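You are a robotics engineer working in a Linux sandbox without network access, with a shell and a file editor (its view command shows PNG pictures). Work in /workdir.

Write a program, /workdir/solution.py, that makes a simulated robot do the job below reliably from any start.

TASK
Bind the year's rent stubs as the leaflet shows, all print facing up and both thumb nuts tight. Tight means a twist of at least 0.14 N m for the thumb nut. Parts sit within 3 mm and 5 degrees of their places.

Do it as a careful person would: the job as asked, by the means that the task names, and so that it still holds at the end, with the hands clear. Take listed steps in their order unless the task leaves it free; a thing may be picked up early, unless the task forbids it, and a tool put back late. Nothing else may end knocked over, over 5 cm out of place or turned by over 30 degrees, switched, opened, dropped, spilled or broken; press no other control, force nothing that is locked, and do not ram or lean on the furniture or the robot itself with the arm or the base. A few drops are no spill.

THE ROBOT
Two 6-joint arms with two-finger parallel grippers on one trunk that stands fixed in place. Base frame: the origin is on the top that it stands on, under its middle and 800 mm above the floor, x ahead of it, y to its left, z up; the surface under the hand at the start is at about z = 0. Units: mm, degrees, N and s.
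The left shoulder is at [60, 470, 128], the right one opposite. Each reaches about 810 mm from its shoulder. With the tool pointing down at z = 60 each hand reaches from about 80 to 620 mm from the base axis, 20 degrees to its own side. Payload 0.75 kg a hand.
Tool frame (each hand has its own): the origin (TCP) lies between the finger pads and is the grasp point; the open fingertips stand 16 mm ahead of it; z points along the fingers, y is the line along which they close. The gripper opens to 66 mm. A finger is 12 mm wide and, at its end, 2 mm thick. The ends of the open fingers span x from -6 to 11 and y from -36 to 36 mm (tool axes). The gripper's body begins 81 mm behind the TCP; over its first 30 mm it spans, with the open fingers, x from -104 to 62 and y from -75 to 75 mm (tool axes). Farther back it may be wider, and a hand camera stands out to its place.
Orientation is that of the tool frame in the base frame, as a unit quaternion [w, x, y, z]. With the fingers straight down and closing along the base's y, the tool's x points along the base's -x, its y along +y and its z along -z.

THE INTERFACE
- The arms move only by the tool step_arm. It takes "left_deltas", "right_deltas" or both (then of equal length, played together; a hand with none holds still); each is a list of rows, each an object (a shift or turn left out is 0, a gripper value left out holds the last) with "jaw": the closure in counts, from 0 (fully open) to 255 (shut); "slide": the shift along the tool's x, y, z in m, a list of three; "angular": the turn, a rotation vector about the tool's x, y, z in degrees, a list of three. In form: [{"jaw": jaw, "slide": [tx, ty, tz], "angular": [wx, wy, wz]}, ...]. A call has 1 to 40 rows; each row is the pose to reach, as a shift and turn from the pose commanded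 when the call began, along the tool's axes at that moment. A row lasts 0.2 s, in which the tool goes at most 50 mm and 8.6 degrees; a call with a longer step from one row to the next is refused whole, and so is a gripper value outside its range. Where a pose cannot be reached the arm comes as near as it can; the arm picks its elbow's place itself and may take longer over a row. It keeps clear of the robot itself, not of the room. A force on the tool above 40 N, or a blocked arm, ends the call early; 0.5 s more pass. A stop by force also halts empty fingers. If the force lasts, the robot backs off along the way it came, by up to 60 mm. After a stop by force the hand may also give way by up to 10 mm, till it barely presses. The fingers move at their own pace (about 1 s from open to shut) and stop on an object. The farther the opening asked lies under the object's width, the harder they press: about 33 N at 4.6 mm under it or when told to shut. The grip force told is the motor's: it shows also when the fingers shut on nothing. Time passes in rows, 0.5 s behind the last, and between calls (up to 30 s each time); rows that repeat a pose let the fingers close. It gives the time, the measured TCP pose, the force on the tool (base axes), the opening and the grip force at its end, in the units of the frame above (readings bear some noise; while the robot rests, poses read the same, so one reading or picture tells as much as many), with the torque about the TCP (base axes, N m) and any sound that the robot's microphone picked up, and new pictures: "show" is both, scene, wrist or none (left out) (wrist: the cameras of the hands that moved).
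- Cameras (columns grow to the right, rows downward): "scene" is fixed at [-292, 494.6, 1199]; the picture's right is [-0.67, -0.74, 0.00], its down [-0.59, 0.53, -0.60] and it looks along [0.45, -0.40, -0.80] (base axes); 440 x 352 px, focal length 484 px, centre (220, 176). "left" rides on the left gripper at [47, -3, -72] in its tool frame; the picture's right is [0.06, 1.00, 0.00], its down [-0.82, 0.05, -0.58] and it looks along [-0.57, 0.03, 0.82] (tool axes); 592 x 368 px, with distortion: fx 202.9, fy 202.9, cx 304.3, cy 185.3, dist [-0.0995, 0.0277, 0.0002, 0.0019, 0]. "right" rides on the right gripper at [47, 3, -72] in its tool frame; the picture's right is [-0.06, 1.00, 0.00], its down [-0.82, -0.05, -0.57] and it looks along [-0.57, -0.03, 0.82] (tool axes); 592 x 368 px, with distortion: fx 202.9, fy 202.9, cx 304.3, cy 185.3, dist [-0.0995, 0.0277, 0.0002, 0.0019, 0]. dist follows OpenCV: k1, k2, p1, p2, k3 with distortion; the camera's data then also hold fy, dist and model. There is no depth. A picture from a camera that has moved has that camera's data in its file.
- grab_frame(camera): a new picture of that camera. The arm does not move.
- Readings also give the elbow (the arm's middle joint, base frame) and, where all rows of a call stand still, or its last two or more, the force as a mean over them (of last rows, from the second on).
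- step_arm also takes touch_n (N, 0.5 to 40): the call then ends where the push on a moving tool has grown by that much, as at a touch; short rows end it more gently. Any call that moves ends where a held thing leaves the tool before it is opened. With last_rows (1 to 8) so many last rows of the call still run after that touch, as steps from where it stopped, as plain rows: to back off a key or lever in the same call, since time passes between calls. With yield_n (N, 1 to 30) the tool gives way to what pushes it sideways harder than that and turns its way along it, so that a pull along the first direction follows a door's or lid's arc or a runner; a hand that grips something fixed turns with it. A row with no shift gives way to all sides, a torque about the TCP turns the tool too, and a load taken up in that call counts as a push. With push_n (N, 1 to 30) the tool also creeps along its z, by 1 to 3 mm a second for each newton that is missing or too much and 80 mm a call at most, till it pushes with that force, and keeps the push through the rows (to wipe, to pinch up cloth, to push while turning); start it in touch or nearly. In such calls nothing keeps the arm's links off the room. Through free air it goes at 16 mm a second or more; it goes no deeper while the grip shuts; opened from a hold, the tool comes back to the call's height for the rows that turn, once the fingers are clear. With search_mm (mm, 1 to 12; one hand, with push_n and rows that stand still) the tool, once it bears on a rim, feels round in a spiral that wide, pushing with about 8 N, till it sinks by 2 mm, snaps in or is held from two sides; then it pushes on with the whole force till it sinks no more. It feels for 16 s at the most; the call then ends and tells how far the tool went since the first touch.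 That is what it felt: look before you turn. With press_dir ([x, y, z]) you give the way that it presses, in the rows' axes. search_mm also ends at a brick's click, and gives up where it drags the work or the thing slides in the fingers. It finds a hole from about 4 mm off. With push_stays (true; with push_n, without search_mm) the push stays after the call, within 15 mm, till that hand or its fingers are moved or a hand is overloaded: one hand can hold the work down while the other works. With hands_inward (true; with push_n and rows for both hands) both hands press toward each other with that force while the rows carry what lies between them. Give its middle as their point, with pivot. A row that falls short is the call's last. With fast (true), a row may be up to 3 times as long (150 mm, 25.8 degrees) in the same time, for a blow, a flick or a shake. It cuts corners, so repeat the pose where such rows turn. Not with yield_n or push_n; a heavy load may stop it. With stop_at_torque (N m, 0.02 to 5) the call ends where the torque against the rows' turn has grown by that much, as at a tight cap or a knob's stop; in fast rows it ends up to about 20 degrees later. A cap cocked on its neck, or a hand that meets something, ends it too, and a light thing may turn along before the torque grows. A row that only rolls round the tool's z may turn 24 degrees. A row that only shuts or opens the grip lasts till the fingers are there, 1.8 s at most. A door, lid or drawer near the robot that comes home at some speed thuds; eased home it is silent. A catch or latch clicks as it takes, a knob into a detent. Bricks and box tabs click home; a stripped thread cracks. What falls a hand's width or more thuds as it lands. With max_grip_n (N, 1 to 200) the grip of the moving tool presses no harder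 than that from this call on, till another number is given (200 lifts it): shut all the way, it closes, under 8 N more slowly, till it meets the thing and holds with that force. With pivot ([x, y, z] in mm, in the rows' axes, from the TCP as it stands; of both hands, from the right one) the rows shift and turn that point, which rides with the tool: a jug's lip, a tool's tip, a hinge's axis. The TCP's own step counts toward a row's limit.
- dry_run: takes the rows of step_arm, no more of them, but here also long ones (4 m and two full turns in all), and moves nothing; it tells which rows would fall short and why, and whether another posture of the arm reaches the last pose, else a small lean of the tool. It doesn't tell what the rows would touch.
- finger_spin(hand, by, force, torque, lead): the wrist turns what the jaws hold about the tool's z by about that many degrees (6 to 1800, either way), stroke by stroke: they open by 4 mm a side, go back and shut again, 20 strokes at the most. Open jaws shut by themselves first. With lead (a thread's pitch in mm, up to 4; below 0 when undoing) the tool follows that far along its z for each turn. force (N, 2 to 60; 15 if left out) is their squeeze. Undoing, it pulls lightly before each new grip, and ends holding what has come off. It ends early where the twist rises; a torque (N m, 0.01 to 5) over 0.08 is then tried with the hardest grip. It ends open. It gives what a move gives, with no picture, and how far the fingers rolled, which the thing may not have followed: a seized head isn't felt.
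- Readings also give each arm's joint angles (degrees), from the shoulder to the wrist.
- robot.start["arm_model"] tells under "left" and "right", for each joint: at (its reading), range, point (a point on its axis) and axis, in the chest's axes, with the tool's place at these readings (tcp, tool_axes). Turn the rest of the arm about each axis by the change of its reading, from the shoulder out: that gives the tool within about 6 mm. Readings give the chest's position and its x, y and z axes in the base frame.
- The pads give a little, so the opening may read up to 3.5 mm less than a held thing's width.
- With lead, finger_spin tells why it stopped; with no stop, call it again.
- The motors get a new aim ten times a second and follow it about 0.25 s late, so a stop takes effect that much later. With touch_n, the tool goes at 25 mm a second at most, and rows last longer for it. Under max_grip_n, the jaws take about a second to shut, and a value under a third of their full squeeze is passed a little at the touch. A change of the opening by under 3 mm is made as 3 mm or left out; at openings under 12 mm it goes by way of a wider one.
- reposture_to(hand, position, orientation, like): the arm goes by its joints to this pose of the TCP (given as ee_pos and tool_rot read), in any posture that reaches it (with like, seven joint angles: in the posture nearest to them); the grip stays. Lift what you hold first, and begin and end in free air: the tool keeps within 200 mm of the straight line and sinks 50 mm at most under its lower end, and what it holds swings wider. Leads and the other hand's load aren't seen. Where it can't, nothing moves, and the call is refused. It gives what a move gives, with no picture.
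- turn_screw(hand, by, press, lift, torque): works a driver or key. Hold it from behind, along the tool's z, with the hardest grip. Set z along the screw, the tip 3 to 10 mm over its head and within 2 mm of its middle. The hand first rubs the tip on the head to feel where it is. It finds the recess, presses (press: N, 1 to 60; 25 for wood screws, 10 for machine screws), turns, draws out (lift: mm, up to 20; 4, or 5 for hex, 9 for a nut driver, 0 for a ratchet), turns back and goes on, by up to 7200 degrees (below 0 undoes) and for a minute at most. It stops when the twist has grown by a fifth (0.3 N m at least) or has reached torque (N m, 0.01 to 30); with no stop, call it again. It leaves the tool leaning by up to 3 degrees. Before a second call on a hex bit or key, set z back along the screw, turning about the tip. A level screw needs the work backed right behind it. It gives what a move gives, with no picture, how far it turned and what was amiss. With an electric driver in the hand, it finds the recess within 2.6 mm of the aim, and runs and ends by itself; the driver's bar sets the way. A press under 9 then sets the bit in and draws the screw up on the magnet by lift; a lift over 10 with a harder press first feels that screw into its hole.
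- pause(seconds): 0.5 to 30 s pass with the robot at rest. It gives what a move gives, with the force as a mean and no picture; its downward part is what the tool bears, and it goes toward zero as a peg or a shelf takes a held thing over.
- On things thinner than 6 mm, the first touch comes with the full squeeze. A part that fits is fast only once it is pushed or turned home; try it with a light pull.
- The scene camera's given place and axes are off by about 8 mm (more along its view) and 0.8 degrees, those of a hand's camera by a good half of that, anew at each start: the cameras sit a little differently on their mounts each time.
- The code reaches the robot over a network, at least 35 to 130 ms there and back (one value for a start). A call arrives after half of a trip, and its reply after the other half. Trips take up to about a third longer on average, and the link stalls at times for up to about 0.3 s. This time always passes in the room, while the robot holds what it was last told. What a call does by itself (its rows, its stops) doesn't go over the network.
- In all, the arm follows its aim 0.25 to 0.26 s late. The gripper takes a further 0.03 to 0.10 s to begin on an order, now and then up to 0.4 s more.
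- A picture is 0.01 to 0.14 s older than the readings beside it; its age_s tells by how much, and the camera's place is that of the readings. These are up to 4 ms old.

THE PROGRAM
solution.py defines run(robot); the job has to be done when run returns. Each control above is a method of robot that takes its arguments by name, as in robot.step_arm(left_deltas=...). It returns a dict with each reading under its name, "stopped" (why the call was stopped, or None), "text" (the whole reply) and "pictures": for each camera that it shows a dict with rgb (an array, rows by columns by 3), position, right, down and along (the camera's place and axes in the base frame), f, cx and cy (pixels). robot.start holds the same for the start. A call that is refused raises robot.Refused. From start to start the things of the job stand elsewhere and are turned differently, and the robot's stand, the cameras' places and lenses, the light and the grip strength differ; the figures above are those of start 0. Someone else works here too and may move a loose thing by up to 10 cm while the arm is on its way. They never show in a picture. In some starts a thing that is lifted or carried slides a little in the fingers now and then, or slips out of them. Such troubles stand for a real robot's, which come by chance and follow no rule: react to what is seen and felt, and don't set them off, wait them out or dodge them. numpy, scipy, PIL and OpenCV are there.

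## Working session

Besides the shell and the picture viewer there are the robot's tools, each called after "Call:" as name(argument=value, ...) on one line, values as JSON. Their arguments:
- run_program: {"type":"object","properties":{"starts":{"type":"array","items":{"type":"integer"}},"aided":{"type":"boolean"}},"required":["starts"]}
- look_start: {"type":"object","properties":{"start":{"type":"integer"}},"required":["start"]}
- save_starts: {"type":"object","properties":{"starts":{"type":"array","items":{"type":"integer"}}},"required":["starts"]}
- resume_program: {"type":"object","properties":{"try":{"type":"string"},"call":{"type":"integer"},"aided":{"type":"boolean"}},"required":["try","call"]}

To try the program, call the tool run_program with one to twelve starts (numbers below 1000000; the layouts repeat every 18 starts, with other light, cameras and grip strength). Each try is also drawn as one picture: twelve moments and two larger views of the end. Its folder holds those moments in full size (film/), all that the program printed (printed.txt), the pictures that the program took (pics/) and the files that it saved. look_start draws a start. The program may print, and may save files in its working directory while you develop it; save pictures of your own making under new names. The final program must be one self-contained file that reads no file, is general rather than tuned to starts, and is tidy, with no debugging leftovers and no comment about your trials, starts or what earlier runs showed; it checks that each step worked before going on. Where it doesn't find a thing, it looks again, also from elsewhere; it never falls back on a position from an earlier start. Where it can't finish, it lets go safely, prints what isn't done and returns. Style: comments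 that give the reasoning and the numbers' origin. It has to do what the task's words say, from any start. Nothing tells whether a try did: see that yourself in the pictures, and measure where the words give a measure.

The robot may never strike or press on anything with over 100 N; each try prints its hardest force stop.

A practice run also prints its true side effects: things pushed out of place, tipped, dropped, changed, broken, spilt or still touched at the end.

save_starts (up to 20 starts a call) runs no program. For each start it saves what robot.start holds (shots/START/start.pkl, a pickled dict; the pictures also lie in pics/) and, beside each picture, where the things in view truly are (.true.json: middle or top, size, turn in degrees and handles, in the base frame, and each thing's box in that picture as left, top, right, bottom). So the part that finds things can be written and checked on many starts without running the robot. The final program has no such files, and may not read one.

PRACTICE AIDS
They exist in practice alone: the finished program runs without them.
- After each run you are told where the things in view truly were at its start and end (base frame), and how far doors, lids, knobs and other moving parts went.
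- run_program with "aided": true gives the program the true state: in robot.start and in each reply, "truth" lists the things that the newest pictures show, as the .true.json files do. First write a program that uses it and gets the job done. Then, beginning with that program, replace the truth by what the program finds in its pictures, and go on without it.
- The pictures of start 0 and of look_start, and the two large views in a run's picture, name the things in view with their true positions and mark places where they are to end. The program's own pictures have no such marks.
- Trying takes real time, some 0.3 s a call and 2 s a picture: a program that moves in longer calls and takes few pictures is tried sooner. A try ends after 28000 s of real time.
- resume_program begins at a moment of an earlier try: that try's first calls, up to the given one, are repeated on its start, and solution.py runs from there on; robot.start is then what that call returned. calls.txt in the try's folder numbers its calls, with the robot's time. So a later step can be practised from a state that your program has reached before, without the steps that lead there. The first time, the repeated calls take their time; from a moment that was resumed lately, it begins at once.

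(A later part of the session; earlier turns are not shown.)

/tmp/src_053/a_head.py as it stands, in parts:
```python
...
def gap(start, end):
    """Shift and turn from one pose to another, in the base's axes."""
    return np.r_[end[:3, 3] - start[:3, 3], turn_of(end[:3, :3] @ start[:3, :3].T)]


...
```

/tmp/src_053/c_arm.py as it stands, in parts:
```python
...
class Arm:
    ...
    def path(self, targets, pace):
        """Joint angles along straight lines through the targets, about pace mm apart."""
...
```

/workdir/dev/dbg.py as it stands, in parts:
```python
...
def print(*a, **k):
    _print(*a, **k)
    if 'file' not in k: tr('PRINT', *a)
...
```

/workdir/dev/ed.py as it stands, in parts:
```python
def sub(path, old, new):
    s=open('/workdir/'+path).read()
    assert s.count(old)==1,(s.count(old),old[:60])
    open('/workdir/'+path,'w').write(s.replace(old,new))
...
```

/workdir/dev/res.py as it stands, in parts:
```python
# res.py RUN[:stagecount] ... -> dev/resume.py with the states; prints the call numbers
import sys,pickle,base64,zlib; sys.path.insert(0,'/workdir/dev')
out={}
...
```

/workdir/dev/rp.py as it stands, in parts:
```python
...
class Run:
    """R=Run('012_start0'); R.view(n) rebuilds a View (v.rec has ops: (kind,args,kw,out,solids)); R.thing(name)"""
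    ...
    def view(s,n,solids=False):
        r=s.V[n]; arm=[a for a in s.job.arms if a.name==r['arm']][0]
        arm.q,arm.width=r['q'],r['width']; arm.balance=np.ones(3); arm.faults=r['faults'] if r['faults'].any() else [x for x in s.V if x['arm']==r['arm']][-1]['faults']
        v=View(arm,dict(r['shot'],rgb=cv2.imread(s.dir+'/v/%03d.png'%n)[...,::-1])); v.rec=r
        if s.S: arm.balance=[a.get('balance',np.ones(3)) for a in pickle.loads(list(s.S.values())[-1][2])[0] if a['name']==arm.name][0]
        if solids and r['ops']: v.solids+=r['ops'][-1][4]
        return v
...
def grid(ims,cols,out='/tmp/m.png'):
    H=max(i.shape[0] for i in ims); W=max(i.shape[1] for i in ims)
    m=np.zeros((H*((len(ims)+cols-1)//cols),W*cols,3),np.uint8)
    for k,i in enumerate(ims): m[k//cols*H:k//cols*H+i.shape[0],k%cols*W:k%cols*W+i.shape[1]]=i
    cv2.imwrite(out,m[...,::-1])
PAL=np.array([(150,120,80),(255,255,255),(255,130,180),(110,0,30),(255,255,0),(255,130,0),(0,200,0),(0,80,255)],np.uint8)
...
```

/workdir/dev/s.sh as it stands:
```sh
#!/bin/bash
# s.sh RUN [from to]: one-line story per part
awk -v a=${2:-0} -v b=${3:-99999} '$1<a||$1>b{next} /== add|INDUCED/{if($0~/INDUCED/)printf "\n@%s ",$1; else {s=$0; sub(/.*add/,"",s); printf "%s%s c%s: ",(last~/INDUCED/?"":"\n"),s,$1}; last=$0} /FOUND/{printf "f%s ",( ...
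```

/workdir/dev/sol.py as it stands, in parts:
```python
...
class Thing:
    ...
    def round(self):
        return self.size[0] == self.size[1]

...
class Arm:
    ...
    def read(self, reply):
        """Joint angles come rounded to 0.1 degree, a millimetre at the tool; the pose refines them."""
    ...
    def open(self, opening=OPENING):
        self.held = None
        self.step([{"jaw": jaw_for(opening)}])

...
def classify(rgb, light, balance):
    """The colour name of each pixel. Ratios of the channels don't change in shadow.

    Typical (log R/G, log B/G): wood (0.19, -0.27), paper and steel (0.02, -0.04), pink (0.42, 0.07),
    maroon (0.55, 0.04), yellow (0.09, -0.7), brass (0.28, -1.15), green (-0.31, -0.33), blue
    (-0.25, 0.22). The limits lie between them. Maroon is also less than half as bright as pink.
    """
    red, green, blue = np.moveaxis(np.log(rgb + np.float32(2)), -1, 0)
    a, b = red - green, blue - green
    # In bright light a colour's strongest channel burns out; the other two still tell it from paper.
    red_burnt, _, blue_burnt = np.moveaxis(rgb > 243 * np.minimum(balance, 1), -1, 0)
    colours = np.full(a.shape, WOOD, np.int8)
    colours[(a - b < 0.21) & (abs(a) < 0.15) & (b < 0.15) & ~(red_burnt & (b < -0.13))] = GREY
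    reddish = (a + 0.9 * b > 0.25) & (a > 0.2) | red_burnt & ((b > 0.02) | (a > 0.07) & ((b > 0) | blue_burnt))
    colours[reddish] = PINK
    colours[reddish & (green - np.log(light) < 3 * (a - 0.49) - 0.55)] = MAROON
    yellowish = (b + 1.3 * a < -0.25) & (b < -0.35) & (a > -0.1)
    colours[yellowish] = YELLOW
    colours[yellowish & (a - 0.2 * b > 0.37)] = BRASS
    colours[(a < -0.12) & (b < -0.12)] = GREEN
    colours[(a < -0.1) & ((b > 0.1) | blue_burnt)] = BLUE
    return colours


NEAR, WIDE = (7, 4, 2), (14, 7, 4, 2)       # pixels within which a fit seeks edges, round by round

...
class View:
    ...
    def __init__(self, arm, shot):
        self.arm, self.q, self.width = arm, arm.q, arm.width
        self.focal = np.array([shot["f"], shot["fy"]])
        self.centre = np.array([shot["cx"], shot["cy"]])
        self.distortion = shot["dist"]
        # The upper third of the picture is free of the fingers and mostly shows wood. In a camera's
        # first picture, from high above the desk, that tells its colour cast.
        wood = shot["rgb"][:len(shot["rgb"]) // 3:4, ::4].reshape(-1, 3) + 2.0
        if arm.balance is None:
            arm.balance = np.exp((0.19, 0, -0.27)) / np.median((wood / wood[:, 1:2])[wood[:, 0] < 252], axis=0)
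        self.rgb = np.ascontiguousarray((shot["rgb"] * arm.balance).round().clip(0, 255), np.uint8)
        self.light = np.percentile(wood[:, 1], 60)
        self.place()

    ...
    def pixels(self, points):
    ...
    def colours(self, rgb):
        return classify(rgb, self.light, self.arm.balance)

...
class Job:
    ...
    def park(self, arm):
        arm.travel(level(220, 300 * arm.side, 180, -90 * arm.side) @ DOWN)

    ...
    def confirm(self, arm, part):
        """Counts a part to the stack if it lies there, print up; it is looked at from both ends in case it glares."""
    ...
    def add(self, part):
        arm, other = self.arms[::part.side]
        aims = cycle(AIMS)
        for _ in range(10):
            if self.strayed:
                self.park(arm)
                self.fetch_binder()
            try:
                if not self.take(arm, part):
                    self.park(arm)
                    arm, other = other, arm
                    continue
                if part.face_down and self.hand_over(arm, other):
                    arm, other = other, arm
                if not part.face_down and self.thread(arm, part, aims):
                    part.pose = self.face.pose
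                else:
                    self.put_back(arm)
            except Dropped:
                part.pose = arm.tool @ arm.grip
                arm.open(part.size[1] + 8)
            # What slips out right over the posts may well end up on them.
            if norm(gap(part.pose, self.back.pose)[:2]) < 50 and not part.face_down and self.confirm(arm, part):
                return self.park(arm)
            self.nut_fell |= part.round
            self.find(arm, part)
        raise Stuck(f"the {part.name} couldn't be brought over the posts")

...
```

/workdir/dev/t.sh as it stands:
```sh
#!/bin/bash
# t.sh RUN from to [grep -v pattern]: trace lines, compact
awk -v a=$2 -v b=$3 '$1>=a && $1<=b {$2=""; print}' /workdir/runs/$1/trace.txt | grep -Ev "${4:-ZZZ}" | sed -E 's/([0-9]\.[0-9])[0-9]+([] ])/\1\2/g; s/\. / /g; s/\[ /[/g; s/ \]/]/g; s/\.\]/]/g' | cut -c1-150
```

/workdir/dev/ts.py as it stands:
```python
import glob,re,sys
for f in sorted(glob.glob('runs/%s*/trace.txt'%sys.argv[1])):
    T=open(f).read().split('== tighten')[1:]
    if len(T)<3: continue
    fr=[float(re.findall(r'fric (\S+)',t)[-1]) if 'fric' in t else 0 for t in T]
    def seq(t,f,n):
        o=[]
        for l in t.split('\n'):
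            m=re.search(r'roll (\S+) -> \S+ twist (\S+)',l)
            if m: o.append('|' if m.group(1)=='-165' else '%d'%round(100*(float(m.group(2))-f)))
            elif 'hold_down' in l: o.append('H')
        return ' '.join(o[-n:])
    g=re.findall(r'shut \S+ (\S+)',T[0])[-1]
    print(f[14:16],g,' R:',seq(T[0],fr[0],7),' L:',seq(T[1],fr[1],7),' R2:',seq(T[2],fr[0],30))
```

```bash
cd /workdir && cat > /tmp/bal3.py <<'E'
import pickle,numpy as np,cv2
np.set_printoptions(precision=3,suppress=True,linewidth=200)
rows=pickle.load(open('/tmp/bal.pkl','rb'))
def chroma(p): l=np.log(p+2.); return np.c_[l[:,0]-l[:,1],l[:,2]-l[:,1]]
def upper(im): return im[:122:4,::4].reshape(-1,3).astype(float)
def old(im): w=upper(im); return np.median(chroma(w[w[:,0]<250]),0)
def split(im):
    w=upper(im); c=chroma(w); wood=c[:,1]<-0.15
    return np.array([np.median(c[wood&(w[:,0]<250),0]),np.median(c[wood&(w[:,1]<250),1])])
def split0(im):
    w=upper(im); c=chroma(w)
    return np.array([np.median(c[(w[:,0]<250),0]),np.median(c[(w[:,1]<250),1])])
def woodonly(im):
    w=upper(im); c=chroma(w); wood=(c[:,0]-c[:,1]>0.3)&(w[:,0]<250)
    return np.median(c[wood],0)
def finger(im):
    p=np.concatenate([im[300:360,10:120].reshape(-1,3),im[300:360,-110:-10].reshape(-1,3)]).astype(float)
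    return chroma(p.mean(0)[None])[0]
def fingermed(im):
    p=np.concatenate([im[300:360,10:120].reshape(-1,3),im[300:360,-110:-10].reshape(-1,3)]).astype(float)
    p=p[p[:,1]<np.median(p[:,1])*1.5]
    return chroma(p.mean(0)[None])[0]
for f in (lambda im:np.zeros(2),old,split0,split,woodonly,finger,fingermed):
    print(f.__name__)
    for arm in ('left','right'):
        rr=[r for r in rows if r['arm']==arm and 'pink' in r['ref'] and 'green' in r['ref']]
        e=np.array([f(r['raw']) for r in rr])
        for col in ('pink','green'):
            d=np.array([r['ref'][col] for r in rr])-e; m=np.median(d,0); k=abs(d-m).max(1).argmax()
            print('  ',arm,col,len(rr),'est',np.median(e,0),'res',m,'sd',d.std(0),'min',(d-m).min(0),'max',(d-m).max(0),rr[k]['run'])
E
python /tmp/bal3.py
```

```text
<lambda>
   left pink 78 est [0. 0.] res [0.421 0.068] sd [0.035 0.036] min [-0.104 -0.069] max [0.087 0.12 ] 039_start23
   left green 78 est [0. 0.] res [-0.327 -0.372] sd [0.033 0.042] min [-0.111 -0.083] max [0.09  0.128] 039_start23
   right pink 72 est [0. 0.] res [0.426 0.069] sd [0.031 0.034] min [-0.084 -0.079] max [0.069 0.083] 041_start25
   right green 72 est [0. 0.] res [-0.334 -0.373] sd [0.034 0.039] min [-0.083 -0.088] max [0.082 0.106] 049_start60
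old
   left pink 78 est [ 0.182 -0.276] res [0.237 0.345] sd [0.014 0.015] min [-0.022 -0.046] max [0.039 0.032] 032_start10
   left green 78 est [ 0.182 -0.276] res [-0.513 -0.094] sd [0.014 0.016] min [-0.024 -0.046] max [0.039 0.029] 032_start10
   right pink 72 est [ 0.178 -0.266] res [0.248 0.333] sd [0.009 0.014] min [-0.02 -0.03] max [0.023 0.036] 039_start21
   right green 72 est [ 0.178 -0.266] res [-0.51  -0.104] sd [0.014 0.011] min [-0.041 -0.028] max [0.036 0.027] 046_start70
split0
   left pink 78 est [ 0.182 -0.275] res [0.237 0.344] sd [0.014 0.015] min [-0.022 -0.05 ] max [0.039 0.032] 032_start10
   left green 78 est [ 0.182 -0.275] res [-0.513 -0.095] sd [0.014 0.016] min [-0.024 -0.05 ] max [0.039 0.03 ] 032_start10
   right pink 72 est [ 0.178 -0.264] res [0.248 0.332] sd [0.009 0.015] min [-0.02  -0.028] max [0.023 0.038] 039_start21
   right green 72 est [ 0.178 -0.264] res [-0.51  -0.106] sd [0.014 0.011] min [-0.041 -0.029] max [0.036 0.029] 046_start70
split
   left pink 78 est [ 0.184 -0.289] res [0.234 0.356] sd [0.013 0.014] min [-0.021 -0.052] max [0.035 0.033] 032_start10
   left green 78 est [ 0.184 -0.289] res [-0.515 -0.082] sd [0.013 0.015] min [-0.024 -0.052] max [0.033 0.028] 032_start10
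   right pink 72 est [ 0.182 -0.276] res [0.246 0.346] sd [0.009 0.014] min [-0.021 -0.034] max [0.023 0.032] 032_start10
   right green 72 est [ 0.182 -0.276] res [-0.514 -0.094] sd [0.013 0.011] min [-0.04  -0.035] max [0.033 0.033] 046_start70
woodonly
   left pink 78 est [ 0.188 -0.288] res [0.231 0.355] sd [0.013 0.014] min [-0.027 -0.043] max [0.037 0.049] 039_start23
   left green 78 est [ 0.188 -0.288] res [-0.518 -0.084] sd [0.013 0.016] min [-0.033 -0.042] max [0.029 0.055] 039_start23
   right pink 72 est [ 0.185 -0.275] res [0.243 0.346] sd [0.01  0.013] min [-0.024 -0.029] max [0.023 0.03 ] 039_start21
   right green 72 est [ 0.185 -0.275] res [-0.516 -0.093] sd [0.013 0.011] min [-0.038 -0.03 ] max [0.034 0.034] 046_start70
finger
   left pink 78 est [ 0.054 -0.055] res [0.363 0.12 ] sd [0.021 0.023] min [-0.034 -0.041] max [0.048 0.062] 036_start12
   left green 78 est [ 0.054 -0.055] res [-0.377 -0.313] sd [0.019 0.026] min [-0.045 -0.057] max [0.036 0.047] 039_start21
   right pink 72 est [ 0.071 -0.083] res [0.352 0.149] sd [0.021 0.024] min [-0.044 -0.059] max [0.057 0.05 ] 049_start63
   right green 72 est [ 0.071 -0.083] res [-0.404 -0.288] sd [0.021 0.023] min [-0.059 -0.048] max [0.058 0.045] 042_start51
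fingermed
   left pink 78 est [ 0.067 -0.074] res [0.35  0.144] sd [0.023 0.022] min [-0.056 -0.065] max [0.062 0.044] 039_start112
   left green 78 est [ 0.067 -0.074] res [-0.402 -0.295] sd [0.022 0.025] min [-0.056 -0.075] max [0.061 0.039] 039_start21
   right pink 72 est [ 0.08 -0.09] res [0.341 0.16 ] sd [0.019 0.022] min [-0.033 -0.071] max [0.065 0.041] 049_start63
   right green 72 est [ 0.08 -0.09] res [-0.413 -0.279] sd [0.02  0.022] min [-0.051 -0.061] max [0.066 0.041] 049_start63
```

```bash
cd /workdir && sed -i '/^for f in (lambda/,$d' /tmp/bal3.py && cat > /tmp/bal4.py <<'E'
exec(open('/tmp/bal3.py').read())
def whole(im):
    # wood anywhere in the picture; red from what is unburnt
    w=im[::4,::4].reshape(-1,3).astype(float); c=chroma(w); wood=(c[:,1]<-0.15)&(w[:,1]>90)
    return np.array([np.median(c[wood&(w[:,0]<250),0]),np.median(c[wood&(w[:,1]<250),1])])
r95=[r for r in rows if r['run']=='058_start95' and r['arm']=='right'][0]
w=upper(r95['raw']); print('burnt',(w>=250).mean(0),'median',np.median(w,0),r95['ref'])
print('burnt shares',np.sort([(upper(r['raw'])[:,0]>=250).mean() for r in rows])[-12:].round(2))
for f in (old,split0,split,woodonly,whole,finger):
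    rr=[r for r in rows if r['arm']=='right' and 'pink' in r['ref']]
    m=np.median([r['ref']['pink']-f(r['raw']) for r in rr],0)
    print(f.__name__,'95:',r95['ref']['pink']-f(r95['raw'])-m)
    for g in (215,230,245):
        d=[]
        for r in rows:
            if (upper(r['raw'])[:,0]>=250).mean()>.1: continue
            k=g/np.median(upper(r['raw'])[:,1]); d.append(f((r['raw']*k).clip(0,255))-f(r['raw']))
        d=np.array(d); print('    ',g,'mean',np.nanmean(d,0),'min',np.nanmin(d,0),'max',np.nanmax(d,0),np.isnan(d).sum())
E
python /tmp/bal4.py 2>/dev/null
```

```text
burnt [0.73  0.155 0.012] median [255. 222. 155.] {'pink': array([0.489, 0.019])}
burnt shares [0.17 0.18 0.22 0.22 0.26 0.29 0.33 0.35 0.37 0.41 0.52 0.73]
old 95: [ 0.026 -0.109]
     215 mean [0.009 0.029] min [-0.042 -0.063] max [0.052 0.167] 0
     230 mean [0.003 0.098] min [-0.059 -0.07 ] max [0.056 0.207] 0
     245 mean [-0.009  0.16 ] min [-0.085 -0.073] max [0.06 0.26] 0
split0 95: [0.026 0.021]
     215 mean [ 0.009 -0.009] min [-0.042 -0.049] max [ 0.052 -0.001] 0
     230 mean [ 0.003 -0.015] min [-0.059 -0.046] max [ 0.056 -0.001] 0
     245 mean [-0.009 -0.012] min [-0.085 -0.061] max [0.06  0.062] 0
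split 95: [0.001 0.018]
     215 mean [ 0.015 -0.008] min [-0.004 -0.049] max [ 0.048 -0.   ] 0
     230 mean [ 0.019 -0.018] min [-0.015 -0.056] max [ 0.053 -0.005] 0
     245 mean [ 0.021 -0.027] min [-0.032 -0.06 ] max [ 0.059 -0.004] 0
woodonly 95: [-0.013 -0.062]
     215 mean [ 0.019 -0.015] min [-0.    -0.069] max [0.056 0.084] 0
     230 mean [ 0.028 -0.002] min [ 0.002 -0.076] max [0.059 0.118] 0
     245 mean [0.043 0.029] min [-0.001 -0.072] max [0.147 0.133] 0
whole 95: [-0.014  0.015]
     215 mean [ 0.02  -0.008] min [ 0.005 -0.034] max [0.056 0.   ] 0
     230 mean [ 0.026 -0.018] min [ 0.008 -0.041] max [ 0.061 -0.005] 0
     245 mean [ 0.03 -0.03] min [ 0.013 -0.047] max [ 0.064 -0.013] 0
finger 95: [0.006 0.008]
     215 mean [-0.005  0.004] min [-0.054 -0.022] max [0.016 0.048] 0
     230 mean [-0.005  0.005] min [-0.054 -0.024] max [0.017 0.057] 0
     245 mean [-0.006  0.005] min [-0.056 -0.026] max [0.019 0.062] 0
```

```bash
cd /workdir && cp -r src /tmp/src_058 && cat > /tmp/e.py <<'E'
import sys; sys.path.insert(0,'/workdir/dev')
from ed import *
sub(D,'''            arm.balance = np.exp((0.19, 0, -0.27)) / np.median((wood / wood[:, 1:2])[wood[:, 0] < 252], axis=0)
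''','''            arm.balance = colour_balance(wood)
''')
sub(D,'''NEAR, WIDE = (7''','''def colour_balance(pixels):
    """The gains that give the wood among these pixels its typical colour. A burnt-out channel tells nothing."""
    wood = pixels[(pixels[:, 2] < 0.86 * pixels[:, 1]) & (pixels[:, 1] < 252)]      # 0.86: midway to paper
    return np.exp((0.19, 0, -0.28)) / np.nanmedian(np.where(wood < 252, wood / wood[:, 1:2], np.nan), axis=0)


NEAR, WIDE = (7''')
sub(D,'wood (0.19, -0.27), paper','wood (0.19, -0.28), paper')
sub(E,'''            if norm(gap(part.pose, self.back.pose)[:2]) < 50 and not part.face_down and self.confirm(arm, part):
                return self.park(arm)
''','''            if norm(gap(part.pose, self.back.pose)[:2]) < 50 and not part.face_down:
                for witness in (arm, other):        # one camera may be dazzled where the other isn't
                    seated = self.confirm(witness, part)
                    self.park(witness)
                    if seated:
                        return
''')
E
python /tmp/e.py && ./mk.sh && awk 'length>120' src/*.py; cat src/c_arm.py; cat src/a_head.py
```

```text
# ----------------------------------------------------------------- the arms

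JOINTS = [0, 1, 3, 4, 5, 6]     # the third of the seven readings is no joint
OPENING = 66.0
FINGERTIP = 16.0                # from the TCP along the tool
TRAVEL_HEIGHT = 120.0           # of the TCP: what it holds clears the posts by over 20 mm

# How the true arm differs from its readings, and how much to expect of each: joint
# offsets, sag per unit of lever, shift of its foot, shift and turn of its camera.
OFFSETS, SAG, FOOT, LENS_SHIFT, LENS_TURN = np.split(np.arange(19), [6, 10, 13, 16])
FAULT_SPREAD = np.r_[1.5, 1.5, 1.5, 3, 3, 4, [0.1] * 4, [6] * 3, [5] * 3, [0.5] * 3]

# Friction keeps a joint still till its aim is PLAY degrees from it (measured by stepping each
# joint to and fro). Gravity shifts that band by BIAS, and by DROOP per unit of lever.
PLAY = np.array([0.26, 0.62, 0.45, 0.08, 0.1, 0.32])
BIAS = np.array([0, 0.25, -0.55, 0, -0.1, 0])
DROOP = np.array([0, 0.16, 0, 0, 0, 0])
LEAD = np.array([BIAS - PLAY, BIAS + PLAY])         # aim less reading, going down and going up


class Arm:
    """One arm, steered by the true pose of its tool rather than by its readings."""

    def __init__(self, robot, name, pair):
        self.robot, self.name, self.pair = robot, name, pair
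        self.side = 1 if name == "left" else -1
        start, model = robot.start, robot.start["arm_model"][name]
        chest = pose(start["chest position"])
        chest[:3, :3] = Rotation.from_matrix(np.transpose(start["chest axes"])).as_matrix()
        self.rest = np.array(model["at"])[JOINTS]
        self.limits = np.array(model["range"])[JOINTS]
        self.pivots = carry(chest, model["point"])[JOINTS]
        self.axes = unit(np.array(model["axis"])[JOINTS]) @ chest[:3, :3].T
        self.rest_tool = chest @ pose(model["tcp"], turn_of(np.transpose(model["tool_axes"])))
        self.clockwise = np.sign(self.axes[5] @ self.rest_tool[:3, 2])      # the last joint's sense
        shot = start["pictures"][name]
        lens_axes = np.transpose([shot["right"], shot["down"], shot["along"]])
        self.lens = inv(self.rest_tool) @ pose(shot["position"], turn_of(lens_axes))
        self.faults = np.zeros(len(FAULT_SPREAD))
        self.lead = LEAD.copy()
        self.idle = []                      # twists read while the wrist rolled clockwise without load
        self.balance = None                 # its camera's white balance
        self.lack = self.sense = None       # of each joint in the last move
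        self.held = self.grip = None        # a thing and its pose in the tool
        self.read(start)
        self.aim, self.aim_known = self.aim_for(self.q, 0), False

    def read(self, reply):
        """Joint angles come rounded to 0.1 degree, a millimetre at the tool; the pose refines them."""
        q = np.array(reply[self.name + "_joint angles"])[JOINTS]
        w, x, y, z = reply[self.name + "_tool_rot"]
        told = pose(reply[self.name + "_ee_pos"], Rotation.from_quat([x, y, z, w]).as_rotvec(degrees=True))
        tool, jacobian = self.chain(q)
        self.q = q + np.linalg.solve(jacobian.T @ jacobian + np.eye(6), jacobian.T @ gap(tool, told))
        self.width = reply[self.name + "_width"]
        self.push, self.twist = reply[self.name + "_force"][2], -told[:3, 2] @ reply[self.name + "_ft_torque"]

    def chain(self, q):
        """The tool of a faultless arm, and its shift and turn per degree of each joint."""
        frame, axes, pivots = np.eye(4), [], []
        for axis, pivot, angle in zip(self.axes, self.pivots, q - self.rest):
            axes.append(frame[:3, :3] @ axis)
            pivots.append(carry(frame, pivot))
            joint = pose(turn=axis * angle)
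            joint[:3, 3] = pivot - joint[:3, :3] @ pivot
            frame = frame @ joint
        tool = frame @ self.rest_tool
        return tool, np.c_[np.radians(np.cross(axes, tool[:3, 3] - pivots)), axes].T

    def true_chain(self, q):
        bent = q + self.faults[OFFSETS]
        bent[1:5] += self.faults[SAG] * self.chain(q)[1][2, 1:5]
        tool, jacobian = self.chain(bent)
        return nudged(tool, self.faults[FOOT]), jacobian

    @property
    def tool(self):
        return self.true_chain(self.q)[0]

    @property
    def wrist(self):
        """How far the tool is rolled clockwise from the middle of its range."""
        return self.clockwise * self.q[5]

    @property
    def mount(self):
        return nudged(self.lens, self.faults[LENS_SHIFT], self.faults[LENS_TURN])

    def joints_for(self, target, q):
        """The readings, near q, at which the tool truly is at target."""
        for _ in range(25):
            tool, jacobian = self.true_chain(q)
            step = np.linalg.solve(jacobian.T @ jacobian + 1e-4 * np.eye(6), jacobian.T @ gap(tool, target))
            q = q + step / max(1, abs(step).max() / 20)
            if abs(step).max() < 0.02:
                break
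        return q

    def room(self, target):
        """How many degrees the joints have to spare at target; below 0 if it is out of reach."""
        q = wrapped(self.joints_for(target, self.rest))
        if norm(gap(self.true_chain(q)[0], target)) > 0.5 or q[2] < 25:    # the elbow is straight at 11
            return -1
        return min((q - self.limits[:, 0]).min(), (self.limits[:, 1] - q).min())

    def call(self, control, **arguments):
        reply = getattr(self.robot, control)(**arguments)
        self.read(reply)
        return reply

    def step(self, rows, **options):
        """False if the call was cut short; both arms then hold the poses that they have."""
        reply = self.call("step_arm", **{self.name + "_deltas": rows}, **options)
        cut_short = reply["stopped"] or "out of reach" in reply["text"]
        if cut_short:
            for arm in self.pair:
                arm.read(reply)
                arm.aim, arm.aim_known = arm.aim_for(arm.q, 0), False
        if self.held and not self.has(self.held):
            raise Dropped
        return not cut_short

    def has(self, thing):
        """Whether the fingers are as far apart as the thing is wide; the pads give by up to 3.5 mm."""
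        return -4 < self.width - thing.size[1] < 2.5

    @property
    def askew(self):
        """Whether what it holds has tilted too far to go over a post. A nut's tilt only shows as a shift."""
        return abs(self.grip[0, 3]) > 4 if self.held.round else self.grip[2, 2] > -np.cos(np.radians(12))

    def path(self, targets, pace):
        """Joint angles along straight lines through the targets, about pace mm apart."""
        path, start = [self.q], self.tool
        targets = [a for a, b in zip(targets, targets[1:]) if norm(gap(a, b)) > 1] + [targets[-1]]
        for target in targets:
            # Roll and tilt are blended apart, so that the roll goes the way the wrist allows.
            change = inv(start) @ target
            roll = np.degrees(np.arctan2(change[1, 0] - change[0, 1], change[0, 0] + change[1, 1]))
            tilt = turn_of(change @ pose(turn=(0, 0, -roll)))
            shift = target[:3, 3] - start[:3, 3]
            unrolled = self.joints_for(nudged(start @ pose(turn=tilt), shift), path[-1])[5]
            roll = self.clockwise * (wrapped(unrolled + self.clockwise * roll) - unrolled)
            count = int(max(norm(shift), 4.5 * np.hypot(norm(tilt), roll)) / pace) + 1
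            shares = np.arange(1, count + 1) / count
            if count > 1 and target is targets[-1]:     # ease in, or the joints overshoot
                shares = np.r_[shares[:-1], 1 - 0.4 / count, 1 - 0.1 / count, 1]
            for share in shares:
                frame = start @ pose(turn=share * tilt) @ pose(turn=(0, 0, share * roll))
                path.append(self.joints_for(nudged(frame, share * shift), path[-1]))
            start = target

    def aim_for(self, q, sense):
        return q + self.lead.mean(0) + sense * np.ptp(self.lead, axis=0) / 2 + DROOP * self.chain(q)[1][2]

    def reset_aim(self):
        """Rows count from the pose last commanded. At the start and after a stop it has to be set anew."""
        self.aim, self.aim_known = self.aim_for(self.q, 0), True
        tool = self.chain(self.aim)[0]
        self.call("reposture_to", hand=self.name, position=list(tool[:3, 3]), like=list(np.insert(self.aim, 2, 0)),
                  orientation=list(np.roll(Rotation.from_matrix(tool[:3, :3]).as_quat(), 1)))

    def move(self, *targets, pace=30, opening=None):
        """Goes through the targets, aiming each joint ahead by its play."""
        path, aims = self.path(targets, pace), []
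        sense, turned_at = np.zeros(6), path[0]
        for q in path[1:]:
            # A joint that need not move is aimed at the middle of its play, where it keeps still.
            moved = abs(q - turned_at) > 0.03
            sense, turned_at = np.where(moved, np.sign(q - turned_at), sense), np.where(moved, q, turned_at)
            aim = self.aim_for(q, sense)
            last = aims[-1] if aims else self.aim
            stride = gap(self.chain(last)[0], self.chain(aim)[0])
            pieces = int(max(norm(stride[:3]) / 48, norm(stride[3:]) / 8.3)) + 1    # a row's limits
            aims += list(np.linspace(last, aim, pieces + 1)[1:])
        for first in range(0, len(aims), 40):
            origin, batch = inv(self.chain(self.aim)[0]), aims[first:first + 40]
            rows, self.aim = [row(origin @ self.chain(aim)[0]) for aim in batch], batch[-1]
            if opening is not None:
                rows[0]["jaw"] = jaw_for(opening)
            if not self.step(rows):
                return False
        self.lack, self.sense = path[-1] - self.q, sense
        return True

    def roll(self, q, wrist):
        """Goes to the joint angles q, a few mm away at most, and rolls the tool there by the last joint.

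        The other joints creep to their aims meanwhile, so these are put in the middle of their play.
        """
        origin = inv(self.chain(self.aim)[0])
        self.aim = np.r_[self.aim_for(q, 0)[:5], self.aim[5]]
        first, angle = origin @ self.chain(self.aim)[0], wrist - self.clockwise * self.aim[5]
        self.aim[5] = self.clockwise * wrist
        turns = np.linspace(0, angle, int(abs(angle) / 23) + 2)     # a row that only rolls may turn by 24
        return self.step([row(first @ pose(turn=(0, 0, turn))) for turn in turns])

    def learn(self, rate):
        """What a joint lacks after a move in free air teaches its play; at the wrist it is mostly noise."""
        if not self.aim_known:
            return
        sides = np.array([np.where(self.sense < 0, 1, 0.4), np.where(self.sense > 0, 1, 0.4)])
        self.lead += rate * sides * self.lack * (0.8, 1, 0.6, 0.3, 0.3, 0.4)
        self.lead = self.lead.clip(LEAD - PLAY - 0.2, LEAD + PLAY + 0.2)

    def settle(self, target, across, height, tries=4):
        """Corrects the tool in free air till it is within so many mm of target."""
        for _ in range(tries):
            error = gap(self.tool, target)
            if norm(error[:2]) + 0.5 * abs(error[5]) < across and abs(error[2]) < height or not self.move(target):
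                break
            self.learn(0.6)

    def rise(self, height):
        """The pose straight above the tool, at that height at least."""
        return nudged(self.tool, (0, 0, max(0, height - self.tool[2, 3])))

    def travel(self, target, opening=None):
        """Goes up, across and down."""
        if not self.aim_known:
            self.move(self.rise(TRAVEL_HEIGHT))
            self.reset_aim()
        over = nudged(target, (0, 0, max(0, TRAVEL_HEIGHT - target[2, 3])))
        if self.move(self.rise(TRAVEL_HEIGHT), over, target, opening=opening):
            self.learn(0.25)

    def shut(self, force, opening=0):
        self.step([{"jaw": jaw_for(opening)}] * 2, max_grip_n=force)

    def open(self, opening=OPENING):
        self.held = None
        self.step([{"jaw": jaw_for(opening)}])

    def look(self):
        return View(self, self.robot.grab_frame(camera=self.name)["pictures"][self.name])


def row(change):
    return {"slide": list(change[:3, 3] / 1000), "angular": list(turn_of(change))}


def jaw_for(opening):
    return int(round(255 * (1 - min(opening, OPENING) / OPENING)))

"""Binds the year's rent stubs in the two-post binder, as the leaflet shows.

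The holes have 0.75 mm of play on the posts, while the arms' readings are off by millimetres and
degrees. So everything is measured with the hand cameras, close to where it matters:

1. Both hands survey the desk from many sides; one fit gives the parts' places and the arms' faults.
2. The binder's back is brought to where both arms reach its posts.
3. Part by part is measured, picked up, measured again in the fingers, slid down the posts, and
   checked on the stack. What falls or has been moved is sought and taken anew; if it has landed
   on its print, one hand passes it to the other, which turns it over.
4. One hand holds the binder down while the other screws each thumb nut tight, judged by its twist.
"""

from contextlib import suppress
from dataclasses import dataclass, replace
from itertools import cycle, islice, product

import cv2
import numpy as np
from numpy.linalg import inv, norm
from scipy.optimize import least_squares
from scipy.spatial.transform import Rotation


class Stuck(Exception):
    """A step has failed for good; the message says which."""


class Dropped(Exception):
    """What a hand was carrying has left its fingers."""


# ---------------------------------------------------------------- geometry
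# Poses are 4 x 4 matrices. Lengths are in mm and angles in degrees.

def pose(shift=(0, 0, 0), turn=(0, 0, 0)):
    result = np.eye(4)
    result[:3, :3] = cv2.Rodrigues(np.radians(np.array(turn, float)))[0]
    result[:3, 3] = shift
    return result


def turn_of(frame):
    """The rotation vector of a pose."""
    return Rotation.from_matrix(frame[:3, :3]).as_rotvec(degrees=True)


def gap(start, end):
    """Shift and turn from one pose to another, in the base's axes."""
    return np.r_[end[:3, 3] - start[:3, 3], turn_of(end[:3, :3] @ start[:3, :3].T)]


def nudged(frame, shift=(0, 0, 0), turn=(0, 0, 0)):
    """A pose shifted, and turned about its own origin, in the base's axes."""
    result = pose(turn=turn) @ frame
    result[:3, 3] = frame[:3, 3] + shift
    return result


def level(x, y, z, yaw):
    return pose((x, y, z), (0, 0, yaw))


def yaw_of(frame):
    return np.degrees(np.arctan2(frame[1, 0], frame[0, 0]))


def wrapped(angle):
    return (angle + 180) % 360 - 180


def carry(frame, points):
    return np.asarray(points, float) @ frame[:3, :3].T + frame[:3, 3]


def unit(vectors):
    return vectors / (norm(vectors, axis=-1, keepdims=True) + 1e-12)


def box(frame, low, high):
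    """A box as a solid: rows [n, d] such that n.p + d <= 0 holds inside."""
    return np.c_[np.r_[np.eye(3), -np.eye(3)], np.r_[np.negative(high), low]] @ inv(frame)


def meet(points, solids):
    """Whether any of the points lies in any of the solids."""
    return any((points @ solid[:, :3].T + solid[:, 3] < 0).all(1).any() for solid in solids)


DOWN = pose(turn=(0, 180, 0))   # the tool pointing down, seen from a level frame
HALF_TURN = pose(turn=(0, 0, 180))
CIRCLE = np.array([(np.cos(angle), np.sin(angle), 0) for angle in np.radians(range(0, 360, 5))])
```

Call:
run_program(starts=[95,97])

```text
start 95: the program ran to its end; ended at 1029 s after 639 calls; force stops 0; side effects: none; picture: runs/059_start95/film.png
truly, at the start (base frame, mm): binder back middle [281.0, 8.0, 37.0], turned 154.0 degrees; stub block middle [380.0, 332.0, 14.0], turned -88.0 degrees; divider middle [416.0, -287.0, 16.0], turned -82.0 degrees; stub block middle [301.0, 193.0, 14.0], turned -88.0 degrees; divider middle [315.0, -164.0, 16.0], turned -82.0 degrees; stub block middle [384.0, 196.0, 14.0], turned -88.0 degrees; divider middle [397.0, -152.0, 16.0], turned -82.0 degrees; stub block middle [293.0, 374.0, 14.0], turned -68.0 degrees; divider middle [334.0, -299.0, 16.0], turned -82.0 degrees; binder cover middle [232.0, -171.0, 17.0], turned -82.0 degrees; clamp bar middle [214.0, 326.0, 17.0], turned -88.0 degrees; thumb nut middle [217.0, 226.0, 15.0], turned -88.0 degrees; thumb nut middle [224.0, 184.0, 15.0], turned 56.0 degrees; stub board middle [299.0, 259.0, 8.0], turned -88.0 degrees; divider board middle [324.0, -229.0, 8.0], turned -82.0 degrees; binder leaflet middle [626.0, 46.0, 268.0], turned -92.0 degrees
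truly, at the end (base frame, mm): binder back middle [203.0, 14.0, 37.0], turned -91.0 degrees; stub block middle [202.0, 14.0, 11.0], turned -91.0 degrees; stub block middle [202.0, 14.0, 24.0], turned -91.0 degrees; stub block middle [203.0, 14.0, 36.0], turned -91.0 degrees; divider middle [203.0, 9.0, 42.0], turned -92.0 degrees; stub block middle [203.0, 15.0, 49.0], turned -91.0 degrees; divider middle [202.0, 10.0, 55.0], turned -91.0 degrees; binder cover middle [202.0, 15.0, 57.0], turned -91.0 degrees; clamp bar middle [218.0, 15.0, 60.0], turned -90.0 degrees; thumb nut middle [218.0, 54.0, 69.0], turned 89.0 degrees; thumb nut middle [217.0, -26.0, 70.0], turned -7.0 degrees; stub board middle [298.0, 259.0, 8.0], turned -88.0 degrees; divider board middle [324.0, -229.0, 8.0], turned -82.0 degrees; receipt pad middle [272.0, -555.0, 3.0], turned -85.0 degrees; postage label printer print button middle [584.0, -343.0, 97.0], slid to -0.0 (shut 0.0, open 2.0); punch waste drawer middle [528.0, 488.0, 12.0], slid to 0.0 (shut 0.0, open 120.0)
truly, parts that move: postage label printer print button slides from 0 (shut) to 2 (open) mm: -0 at the start, -0 to -0 on the way, -0 at the end; punch waste drawer slides from 0 (shut) to 120 (open) mm: 0 at the start, 0 to 0 on the way, 0 at the end
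The stubs are bound and both thumb nuts are tight.
cpu 40

start 97: the program ran to its end; ended at 933 s after 588 calls; force stops 0; side effects: none; picture: runs/059_start97/film.png
truly, at the start (base frame, mm): binder back middle [273.0, -45.0, 37.0], turned 150.0 degrees; stub block middle [388.0, 295.0, 14.0], turned -90.0 degrees; divider middle [367.0, -361.0, 16.0], turned -90.0 degrees; stub block middle [305.0, 159.0, 14.0], turned -90.0 degrees; divider middle [284.0, -225.0, 16.0], turned -90.0 degrees; stub block middle [388.0, 159.0, 14.0], turned -90.0 degrees; divider middle [367.0, -225.0, 16.0], turned -90.0 degrees; stub block middle [305.0, 295.0, 14.0], turned -90.0 degrees; divider middle [284.0, -361.0, 16.0], turned -90.0 degrees; binder cover middle [201.0, -220.0, 17.0], turned -90.0 degrees; clamp bar middle [222.0, 295.0, 17.0], turned -90.0 degrees; thumb nut middle [222.0, 195.0, 15.0], turned -90.0 degrees; thumb nut middle [222.0, 140.0, 15.0], turned -90.0 degrees; divider board middle [284.0, -290.0, 8.0], turned -90.0 degrees; stub board middle [305.0, 225.0, 8.0], turned -90.0 degrees; binder leaflet middle [625.0, -16.0, 268.0], turned -93.0 degrees
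truly, at the end (base frame, mm): binder back middle [200.0, -32.0, 37.0], turned -94.0 degrees; stub block middle [200.0, -33.0, 11.0], turned -94.0 degrees; divider middle [200.0, -36.0, 18.0], turned -94.0 degrees; stub block middle [200.0, -32.0, 24.0], turned -94.0 degrees; divider middle [200.0, -36.0, 30.0], turned -94.0 degrees; stub block middle [201.0, -32.0, 36.0], turned -94.0 degrees; divider middle [200.0, -36.0, 42.0], turned -94.0 degrees; stub block middle [200.0, -32.0, 49.0], turned -94.0 degrees; divider middle [200.0, -35.0, 55.0], turned -94.0 degrees; binder cover middle [201.0, -32.0, 57.0], turned -94.0 degrees; clamp bar middle [216.0, -33.0, 61.0], turned -93.0 degrees; thumb nut middle [218.0, 7.0, 70.0], turned 123.0 degrees; thumb nut middle [213.0, -73.0, 70.0], turned 174.0 degrees; divider board middle [284.0, -290.0, 8.0], turned -90.0 degrees; stub board middle [305.0, 225.0, 8.0], turned -90.0 degrees; top left bench drawer middle [217.0, 332.0, -148.0], slid to 0.0 (shut 0.0, open 450.0)
truly, parts that move: postage label printer print button slides from 0 (shut) to 2 (open) mm: -0 at the start, -0 to -0 on the way, -0 at the end; punch waste drawer slides from 0 (shut) to 120 (open) mm: 0 at the start, 0 to 0 on the way, 0 at the end; top left bench drawer slides from 0 (shut) to 450 (open) mm: 0 at the start, 0 to 0 on the way, 0 at the end
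The stubs are bound and both thumb nuts are tight.
cpu 37
```

```bash
cd /workdir; dev/s.sh 059_start95; dev/s.sh 059_start97; python dev/ts.py 059
```

```text
fetch si si 
 ['pink stub block'] c67: c sh c sh c sh c sh c sh c sh c thr123 IN0 IN1 
 ['pink divider'] c148: c thr157 IN1 
 ['yellow stub block'] c177: c thr185 IN1 
 ['yellow divider'] c203: c thr211 IN1 
 ['green stub block'] c227: c thr235 IN1 
 ['green divider'] c249: c thr259 IN1 
 ['blue stub block'] c273: c thr281 m m IN1 
 ['blue divider'] c311: c thr320 IN1 
 ['cover'] c332: c thr340 IN1 
 ['clamp bar'] c356: f c thr366 IN1 
 ['right thumb nut'] c383: f c thr393 IN1 
 ['left thumb nut'] c407: f c thr417 IN1 
fetch si si 
 ['pink stub block'] c67: c sh c thr83 IN1 
 ['pink divider'] c101: c thr109 IN1 
 ['yellow stub block'] c129: c thr137 IN1 
 ['yellow divider'] c156: c thr164 IN1 
 ['green stub block'] c182: c thr190 IN1 
 ['green divider'] c204: c thr212 IN1 
 ['blue stub block'] c226: c thr234 IN1 
 ['blue divider'] c257: c thr265 m IN1 
 ['cover'] c286: c thr294 IN1 
 ['clamp bar'] c308: f c thr318 IN1 
 ['right thumb nut'] c334: f c thr344 m m IN1 
 ['left thumb nut'] c374: f c thr386 IN1 
95 33.4  R: | 8 12 14 15 20 17  L: 7 12 13 20 | 15 19  R2: H | 18 22
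97 33.4  R: 1 2 | 5 8 13 23  L: -2 | 4 4 14 16 24  R2: H | 22 19
```

Call:
save_starts(starts=[200,201,202,203,204,205,206,207,208,209,210,211,212,213,214,215,216,217,218,219])

```text
shots/200: start.pkl, pics/000_scene.true.json, pics/000_right.true.json, pics/000_left.true.json
shots/201: start.pkl, pics/000_scene.true.json, pics/000_right.true.json, pics/000_left.true.json
shots/202: start.pkl, pics/000_scene.true.json, pics/000_right.true.json, pics/000_left.true.json
shots/203: start.pkl, pics/000_scene.true.json, pics/000_right.true.json, pics/000_left.true.json
shots/204: start.pkl, pics/000_scene.true.json, pics/000_right.true.json, pics/000_left.true.json
shots/205: start.pkl, pics/000_scene.true.json, pics/000_right.true.json, pics/000_left.true.json
shots/206: start.pkl, pics/000_scene.true.json, pics/000_right.true.json, pics/000_left.true.json
shots/207: start.pkl, pics/000_scene.true.json, pics/000_right.true.json, pics/000_left.true.json
shots/208: start.pkl, pics/000_scene.true.json, pics/000_right.true.json, pics/000_left.true.json
shots/209: start.pkl, pics/000_scene.true.json, pics/000_right.true.json, pics/000_left.true.json
shots/210: start.pkl, pics/000_scene.true.json, pics/000_right.true.json, pics/000_left.true.json
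shots/211: start.pkl, pics/000_scene.true.json, pics/000_right.true.json, pics/000_left.true.json
shots/212: start.pkl, pics/000_scene.true.json, pics/000_right.true.json, pics/000_left.true.json
shots/213: start.pkl, pics/000_scene.true.json, pics/000_right.true.json, pics/000_left.true.json
shots/214: start.pkl, pics/000_scene.true.json, pics/000_right.true.json, pics/000_left.true.json
shots/215: start.pkl, pics/000_scene.true.json, pics/000_right.true.json, pics/000_left.true.json
shots/216: start.pkl, pics/000_scene.true.json, pics/000_right.true.json, pics/000_left.true.json
shots/217: start.pkl, pics/000_scene.true.json, pics/000_right.true.json, pics/000_left.true.json
shots/218: start.pkl, pics/000_scene.true.json, pics/000_right.true.json, pics/000_left.true.json
shots/219: start.pkl, pics/000_scene.true.json, pics/000_right.true.json, pics/000_left.true.json
```

```bash
df -h /workdir | tail -1
```

```text
/dev/vda        252G   15G   67G  18% /
```

```bash
cd /workdir && dev/t.sh 059_start95 67 147 "move|TEXT" | cut -c1-130; cat > /tmp/d.py <<'E'
import sys; sys.path.insert(0,'/workdir/dev')
from rp import *
R=Run('059_start95')
ns=[n for n,x in enumerate(R.V) if 67<=x['call']<=147 and x['by'].split('<')[0] in('take','confirm')]
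print(ns)
ims=[]
for n in ns:
    v=R.view(n)
    ims+= [cv2.resize(i,None,fx=.65,fy=.65,interpolation=cv2.INTER_AREA) for i in [v.rgb[:320,100:500],PAL[v.colours(v.rgb.astype(np.float32))][:320,100:500]]]
print(v.arm.balance, R.view(0).arm.balance)
grid(ims,6)
E
python /tmp/d.py
```

```text
67  == add ['pink stub block']
67  == take ['left', 'pink stub block']
69  SPOT v26 pink stub block True [386.1 332.3 20.2] yaw -88 tilt [-0 0] share 0.88
69  CHOICE (array([38 , 0 , 8.5, 0 , -0 , -0]), array([-11 , -0.33, -0]))
69  == shift ['left', 'pink stub block']
73  shut 51.5 18.3
77  SPOT v27 pink stub block True [375.9 331.6 20.2] yaw -87 tilt [-0 -0] share 0.95
77  CHOICE (array([24 , -0 , 8.5, -0 , -0 , 0]), array([10.99, 0.53, -0]))
77  == shift ['left', 'pink stub block']
82  shut 51.1 17.8
86  SPOT v28 pink stub block True [383.5 332.3 20.4] yaw -87 tilt [0 -0] share 0.91
86  CHOICE (array([24 , 0 , 8.5, -0 , -0 , -0]), array([-10.99, -0.54, 0]))
86  == shift ['left', 'pink stub block']
90  shut 51.5 17.5
94  SPOT v29 pink stub block True [373.3 333.3 20.3] yaw -86 tilt [-0 0] share 0.95
94  CHOICE (array([24 , 0 , 8.5, -0 , -0 , 0]), array([10.97, 0.77, 0]))
94  == shift ['left', 'pink stub block']
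98  shut 51.1 19.4
102  SPOT v30 pink stub block True [382.5 336.9 20.3] yaw -86 tilt [-0 -0] share 0.92
102  CHOICE (array([24 , 0 , 8.5, -0 , -0 , 0]), array([1.86, -23.93, -0]))
102  == shift ['left', 'pink stub block']
107  SPOT v31 pink stub block True [382.7 336.7 20.7] yaw -85 tilt [-0 -0] share 0.88
107  CHOICE (array([-38 , 0 , 8.5, 0 , -0 , 0]), array([-3.01, 37.88, 0]))
107  == shift ['left', 'pink stub block']
112  shut 51.5 19.3
116  SPOT v32 pink stub block True [379.5 375.0 20.3] yaw -85 tilt [-0 -0] share 1.00
116  CHOICE (array([0 , 0 , 8.5, -0 , -0 , 0]), array([0., -0., 0]))
121  shut 51.1 17.7
123  v33 fit pink stub block z 46.4 d [0.1 0.6 0.4 -0.1 -0.1 -0.3] share 0.92
123  == thread ['left', 'pink stub block', <itertools.cycle object at 0x7fc864b0bd00>]
125  v34 fit pink stub block z 100.3 d [0.0 -0.0 -0.0 0.3 0.2 -0.0] share 0.69
125  v34 fit pink stub block z 100.3 d [-0.0 0.0 -0.0 -0.8 -0.3 0.0] share 0.69
125  v34 posts [-1.4 -0.0 0.4] [0.5 0.5]
130  v35 fit pink stub block z 82.8 d [-0.0 -0.0 -0.0 0.4 0.1 -0.1] share 0.79
130  SUNK pink stub block 3.0
132  v36 fit pink stub block z 79.8 d [0.0 -0 0.1 -0.1 -0.2 -0.0] share 0.79
132  SUNK pink stub block 6.2
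142  v37 posts [-1.2 -0.2 -0.0] [0.2 0.5]
144  v38 posts [1.6 -0.3 0.3] [0.5 0.4]
144  INPLACE pink stub block 0
147  v39 fit pink stub block z 16.9 d [1.0 0.3 -0.1 -0.1 0.2 -0.1] share 0.74
147  INPLACE pink stub block 1
[26, 27, 28, 29, 30, 31, 32, 37, 38, 39]
[0.95 1.   1.07] [0.96 1.   1.04]
```

View /tmp/m.png

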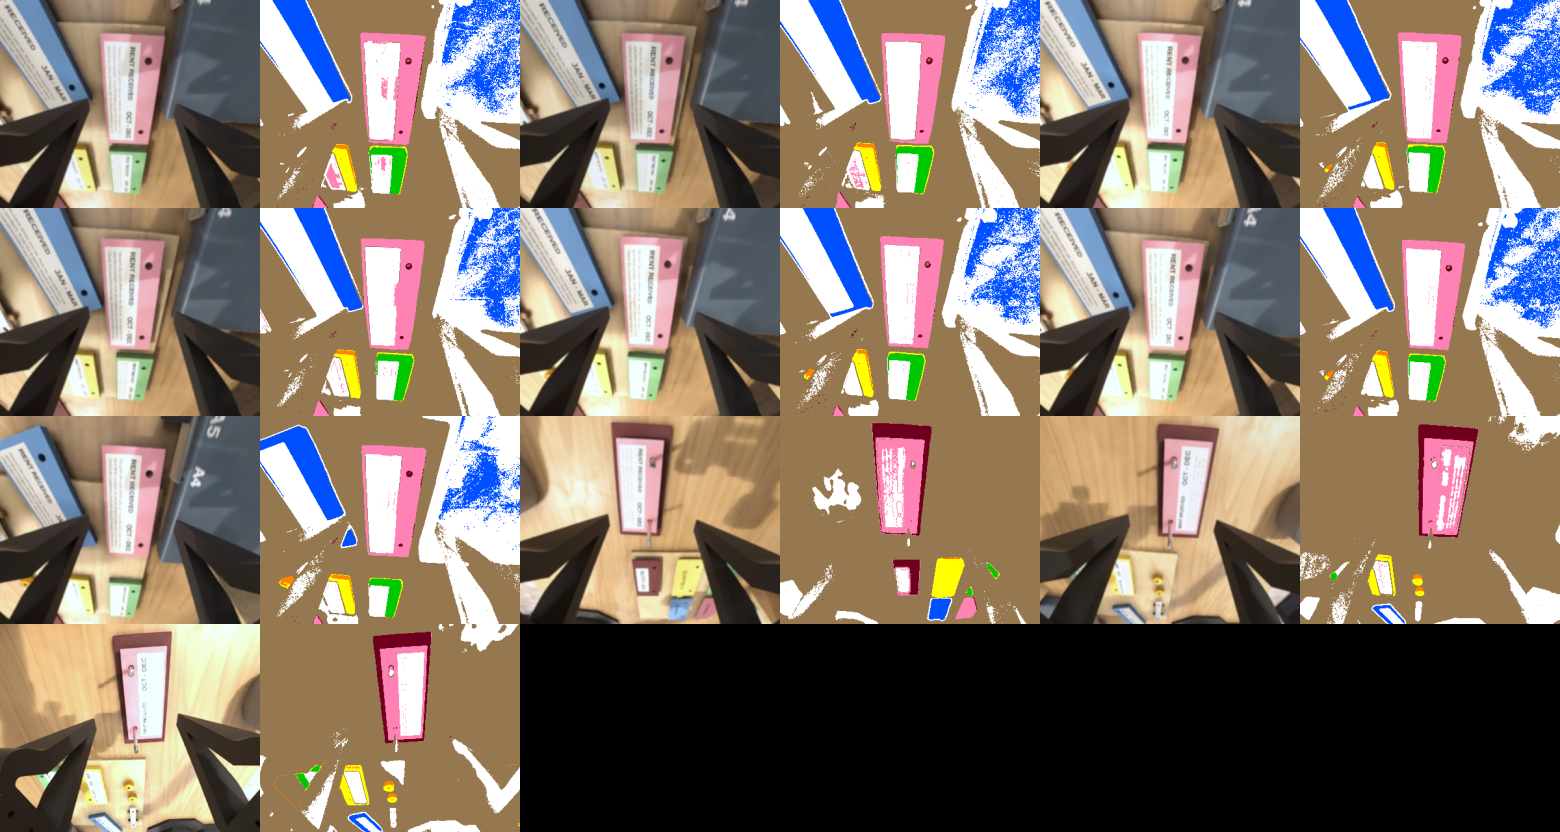

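Call:
save_starts(starts=[220,221,222,223,224,225,226,227,228,229,230,231,232,233,234,235,236,237,238,239])

```text
shots/220: start.pkl, pics/000_scene.true.json, pics/000_right.true.json, pics/000_left.true.json
shots/221: start.pkl, pics/000_scene.true.json, pics/000_right.true.json, pics/000_left.true.json
shots/222: start.pkl, pics/000_scene.true.json, pics/000_right.true.json, pics/000_left.true.json
shots/223: start.pkl, pics/000_scene.true.json, pics/000_right.true.json, pics/000_left.true.json
shots/224: start.pkl, pics/000_scene.true.json, pics/000_right.true.json, pics/000_left.true.json
shots/225: start.pkl, pics/000_scene.true.json, pics/000_right.true.json, pics/000_left.true.json
shots/226: start.pkl, pics/000_scene.true.json, pics/000_right.true.json, pics/000_left.true.json
shots/227: start.pkl, pics/000_scene.true.json, pics/000_right.true.json, pics/000_left.true.json
shots/228: start.pkl, pics/000_scene.true.json, pics/000_right.true.json, pics/000_left.true.json
shots/229: start.pkl, pics/000_scene.true.json, pics/000_right.true.json, pics/000_left.true.json
shots/230: start.pkl, pics/000_scene.true.json, pics/000_right.true.json, pics/000_left.true.json
shots/231: start.pkl, pics/000_scene.true.json, pics/000_right.true.json, pics/000_left.true.json
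shots/232: start.pkl, pics/000_scene.true.json, pics/000_right.true.json, pics/000_left.true.json
shots/233: start.pkl, pics/000_scene.true.json, pics/000_right.true.json, pics/000_left.true.json
shots/234: start.pkl, pics/000_scene.true.json, pics/000_right.true.json, pics/000_left.true.json
shots/235: start.pkl, pics/000_scene.true.json, pics/000_right.true.json, pics/000_left.true.json
shots/236: start.pkl, pics/000_scene.true.json, pics/000_right.true.json, pics/000_left.true.json
shots/237: start.pkl, pics/000_scene.true.json, pics/000_right.true.json, pics/000_left.true.json
shots/238: start.pkl, pics/000_scene.true.json, pics/000_right.true.json, pics/000_left.true.json
shots/239: start.pkl, pics/000_scene.true.json, pics/000_right.true.json, pics/000_left.true.json
```

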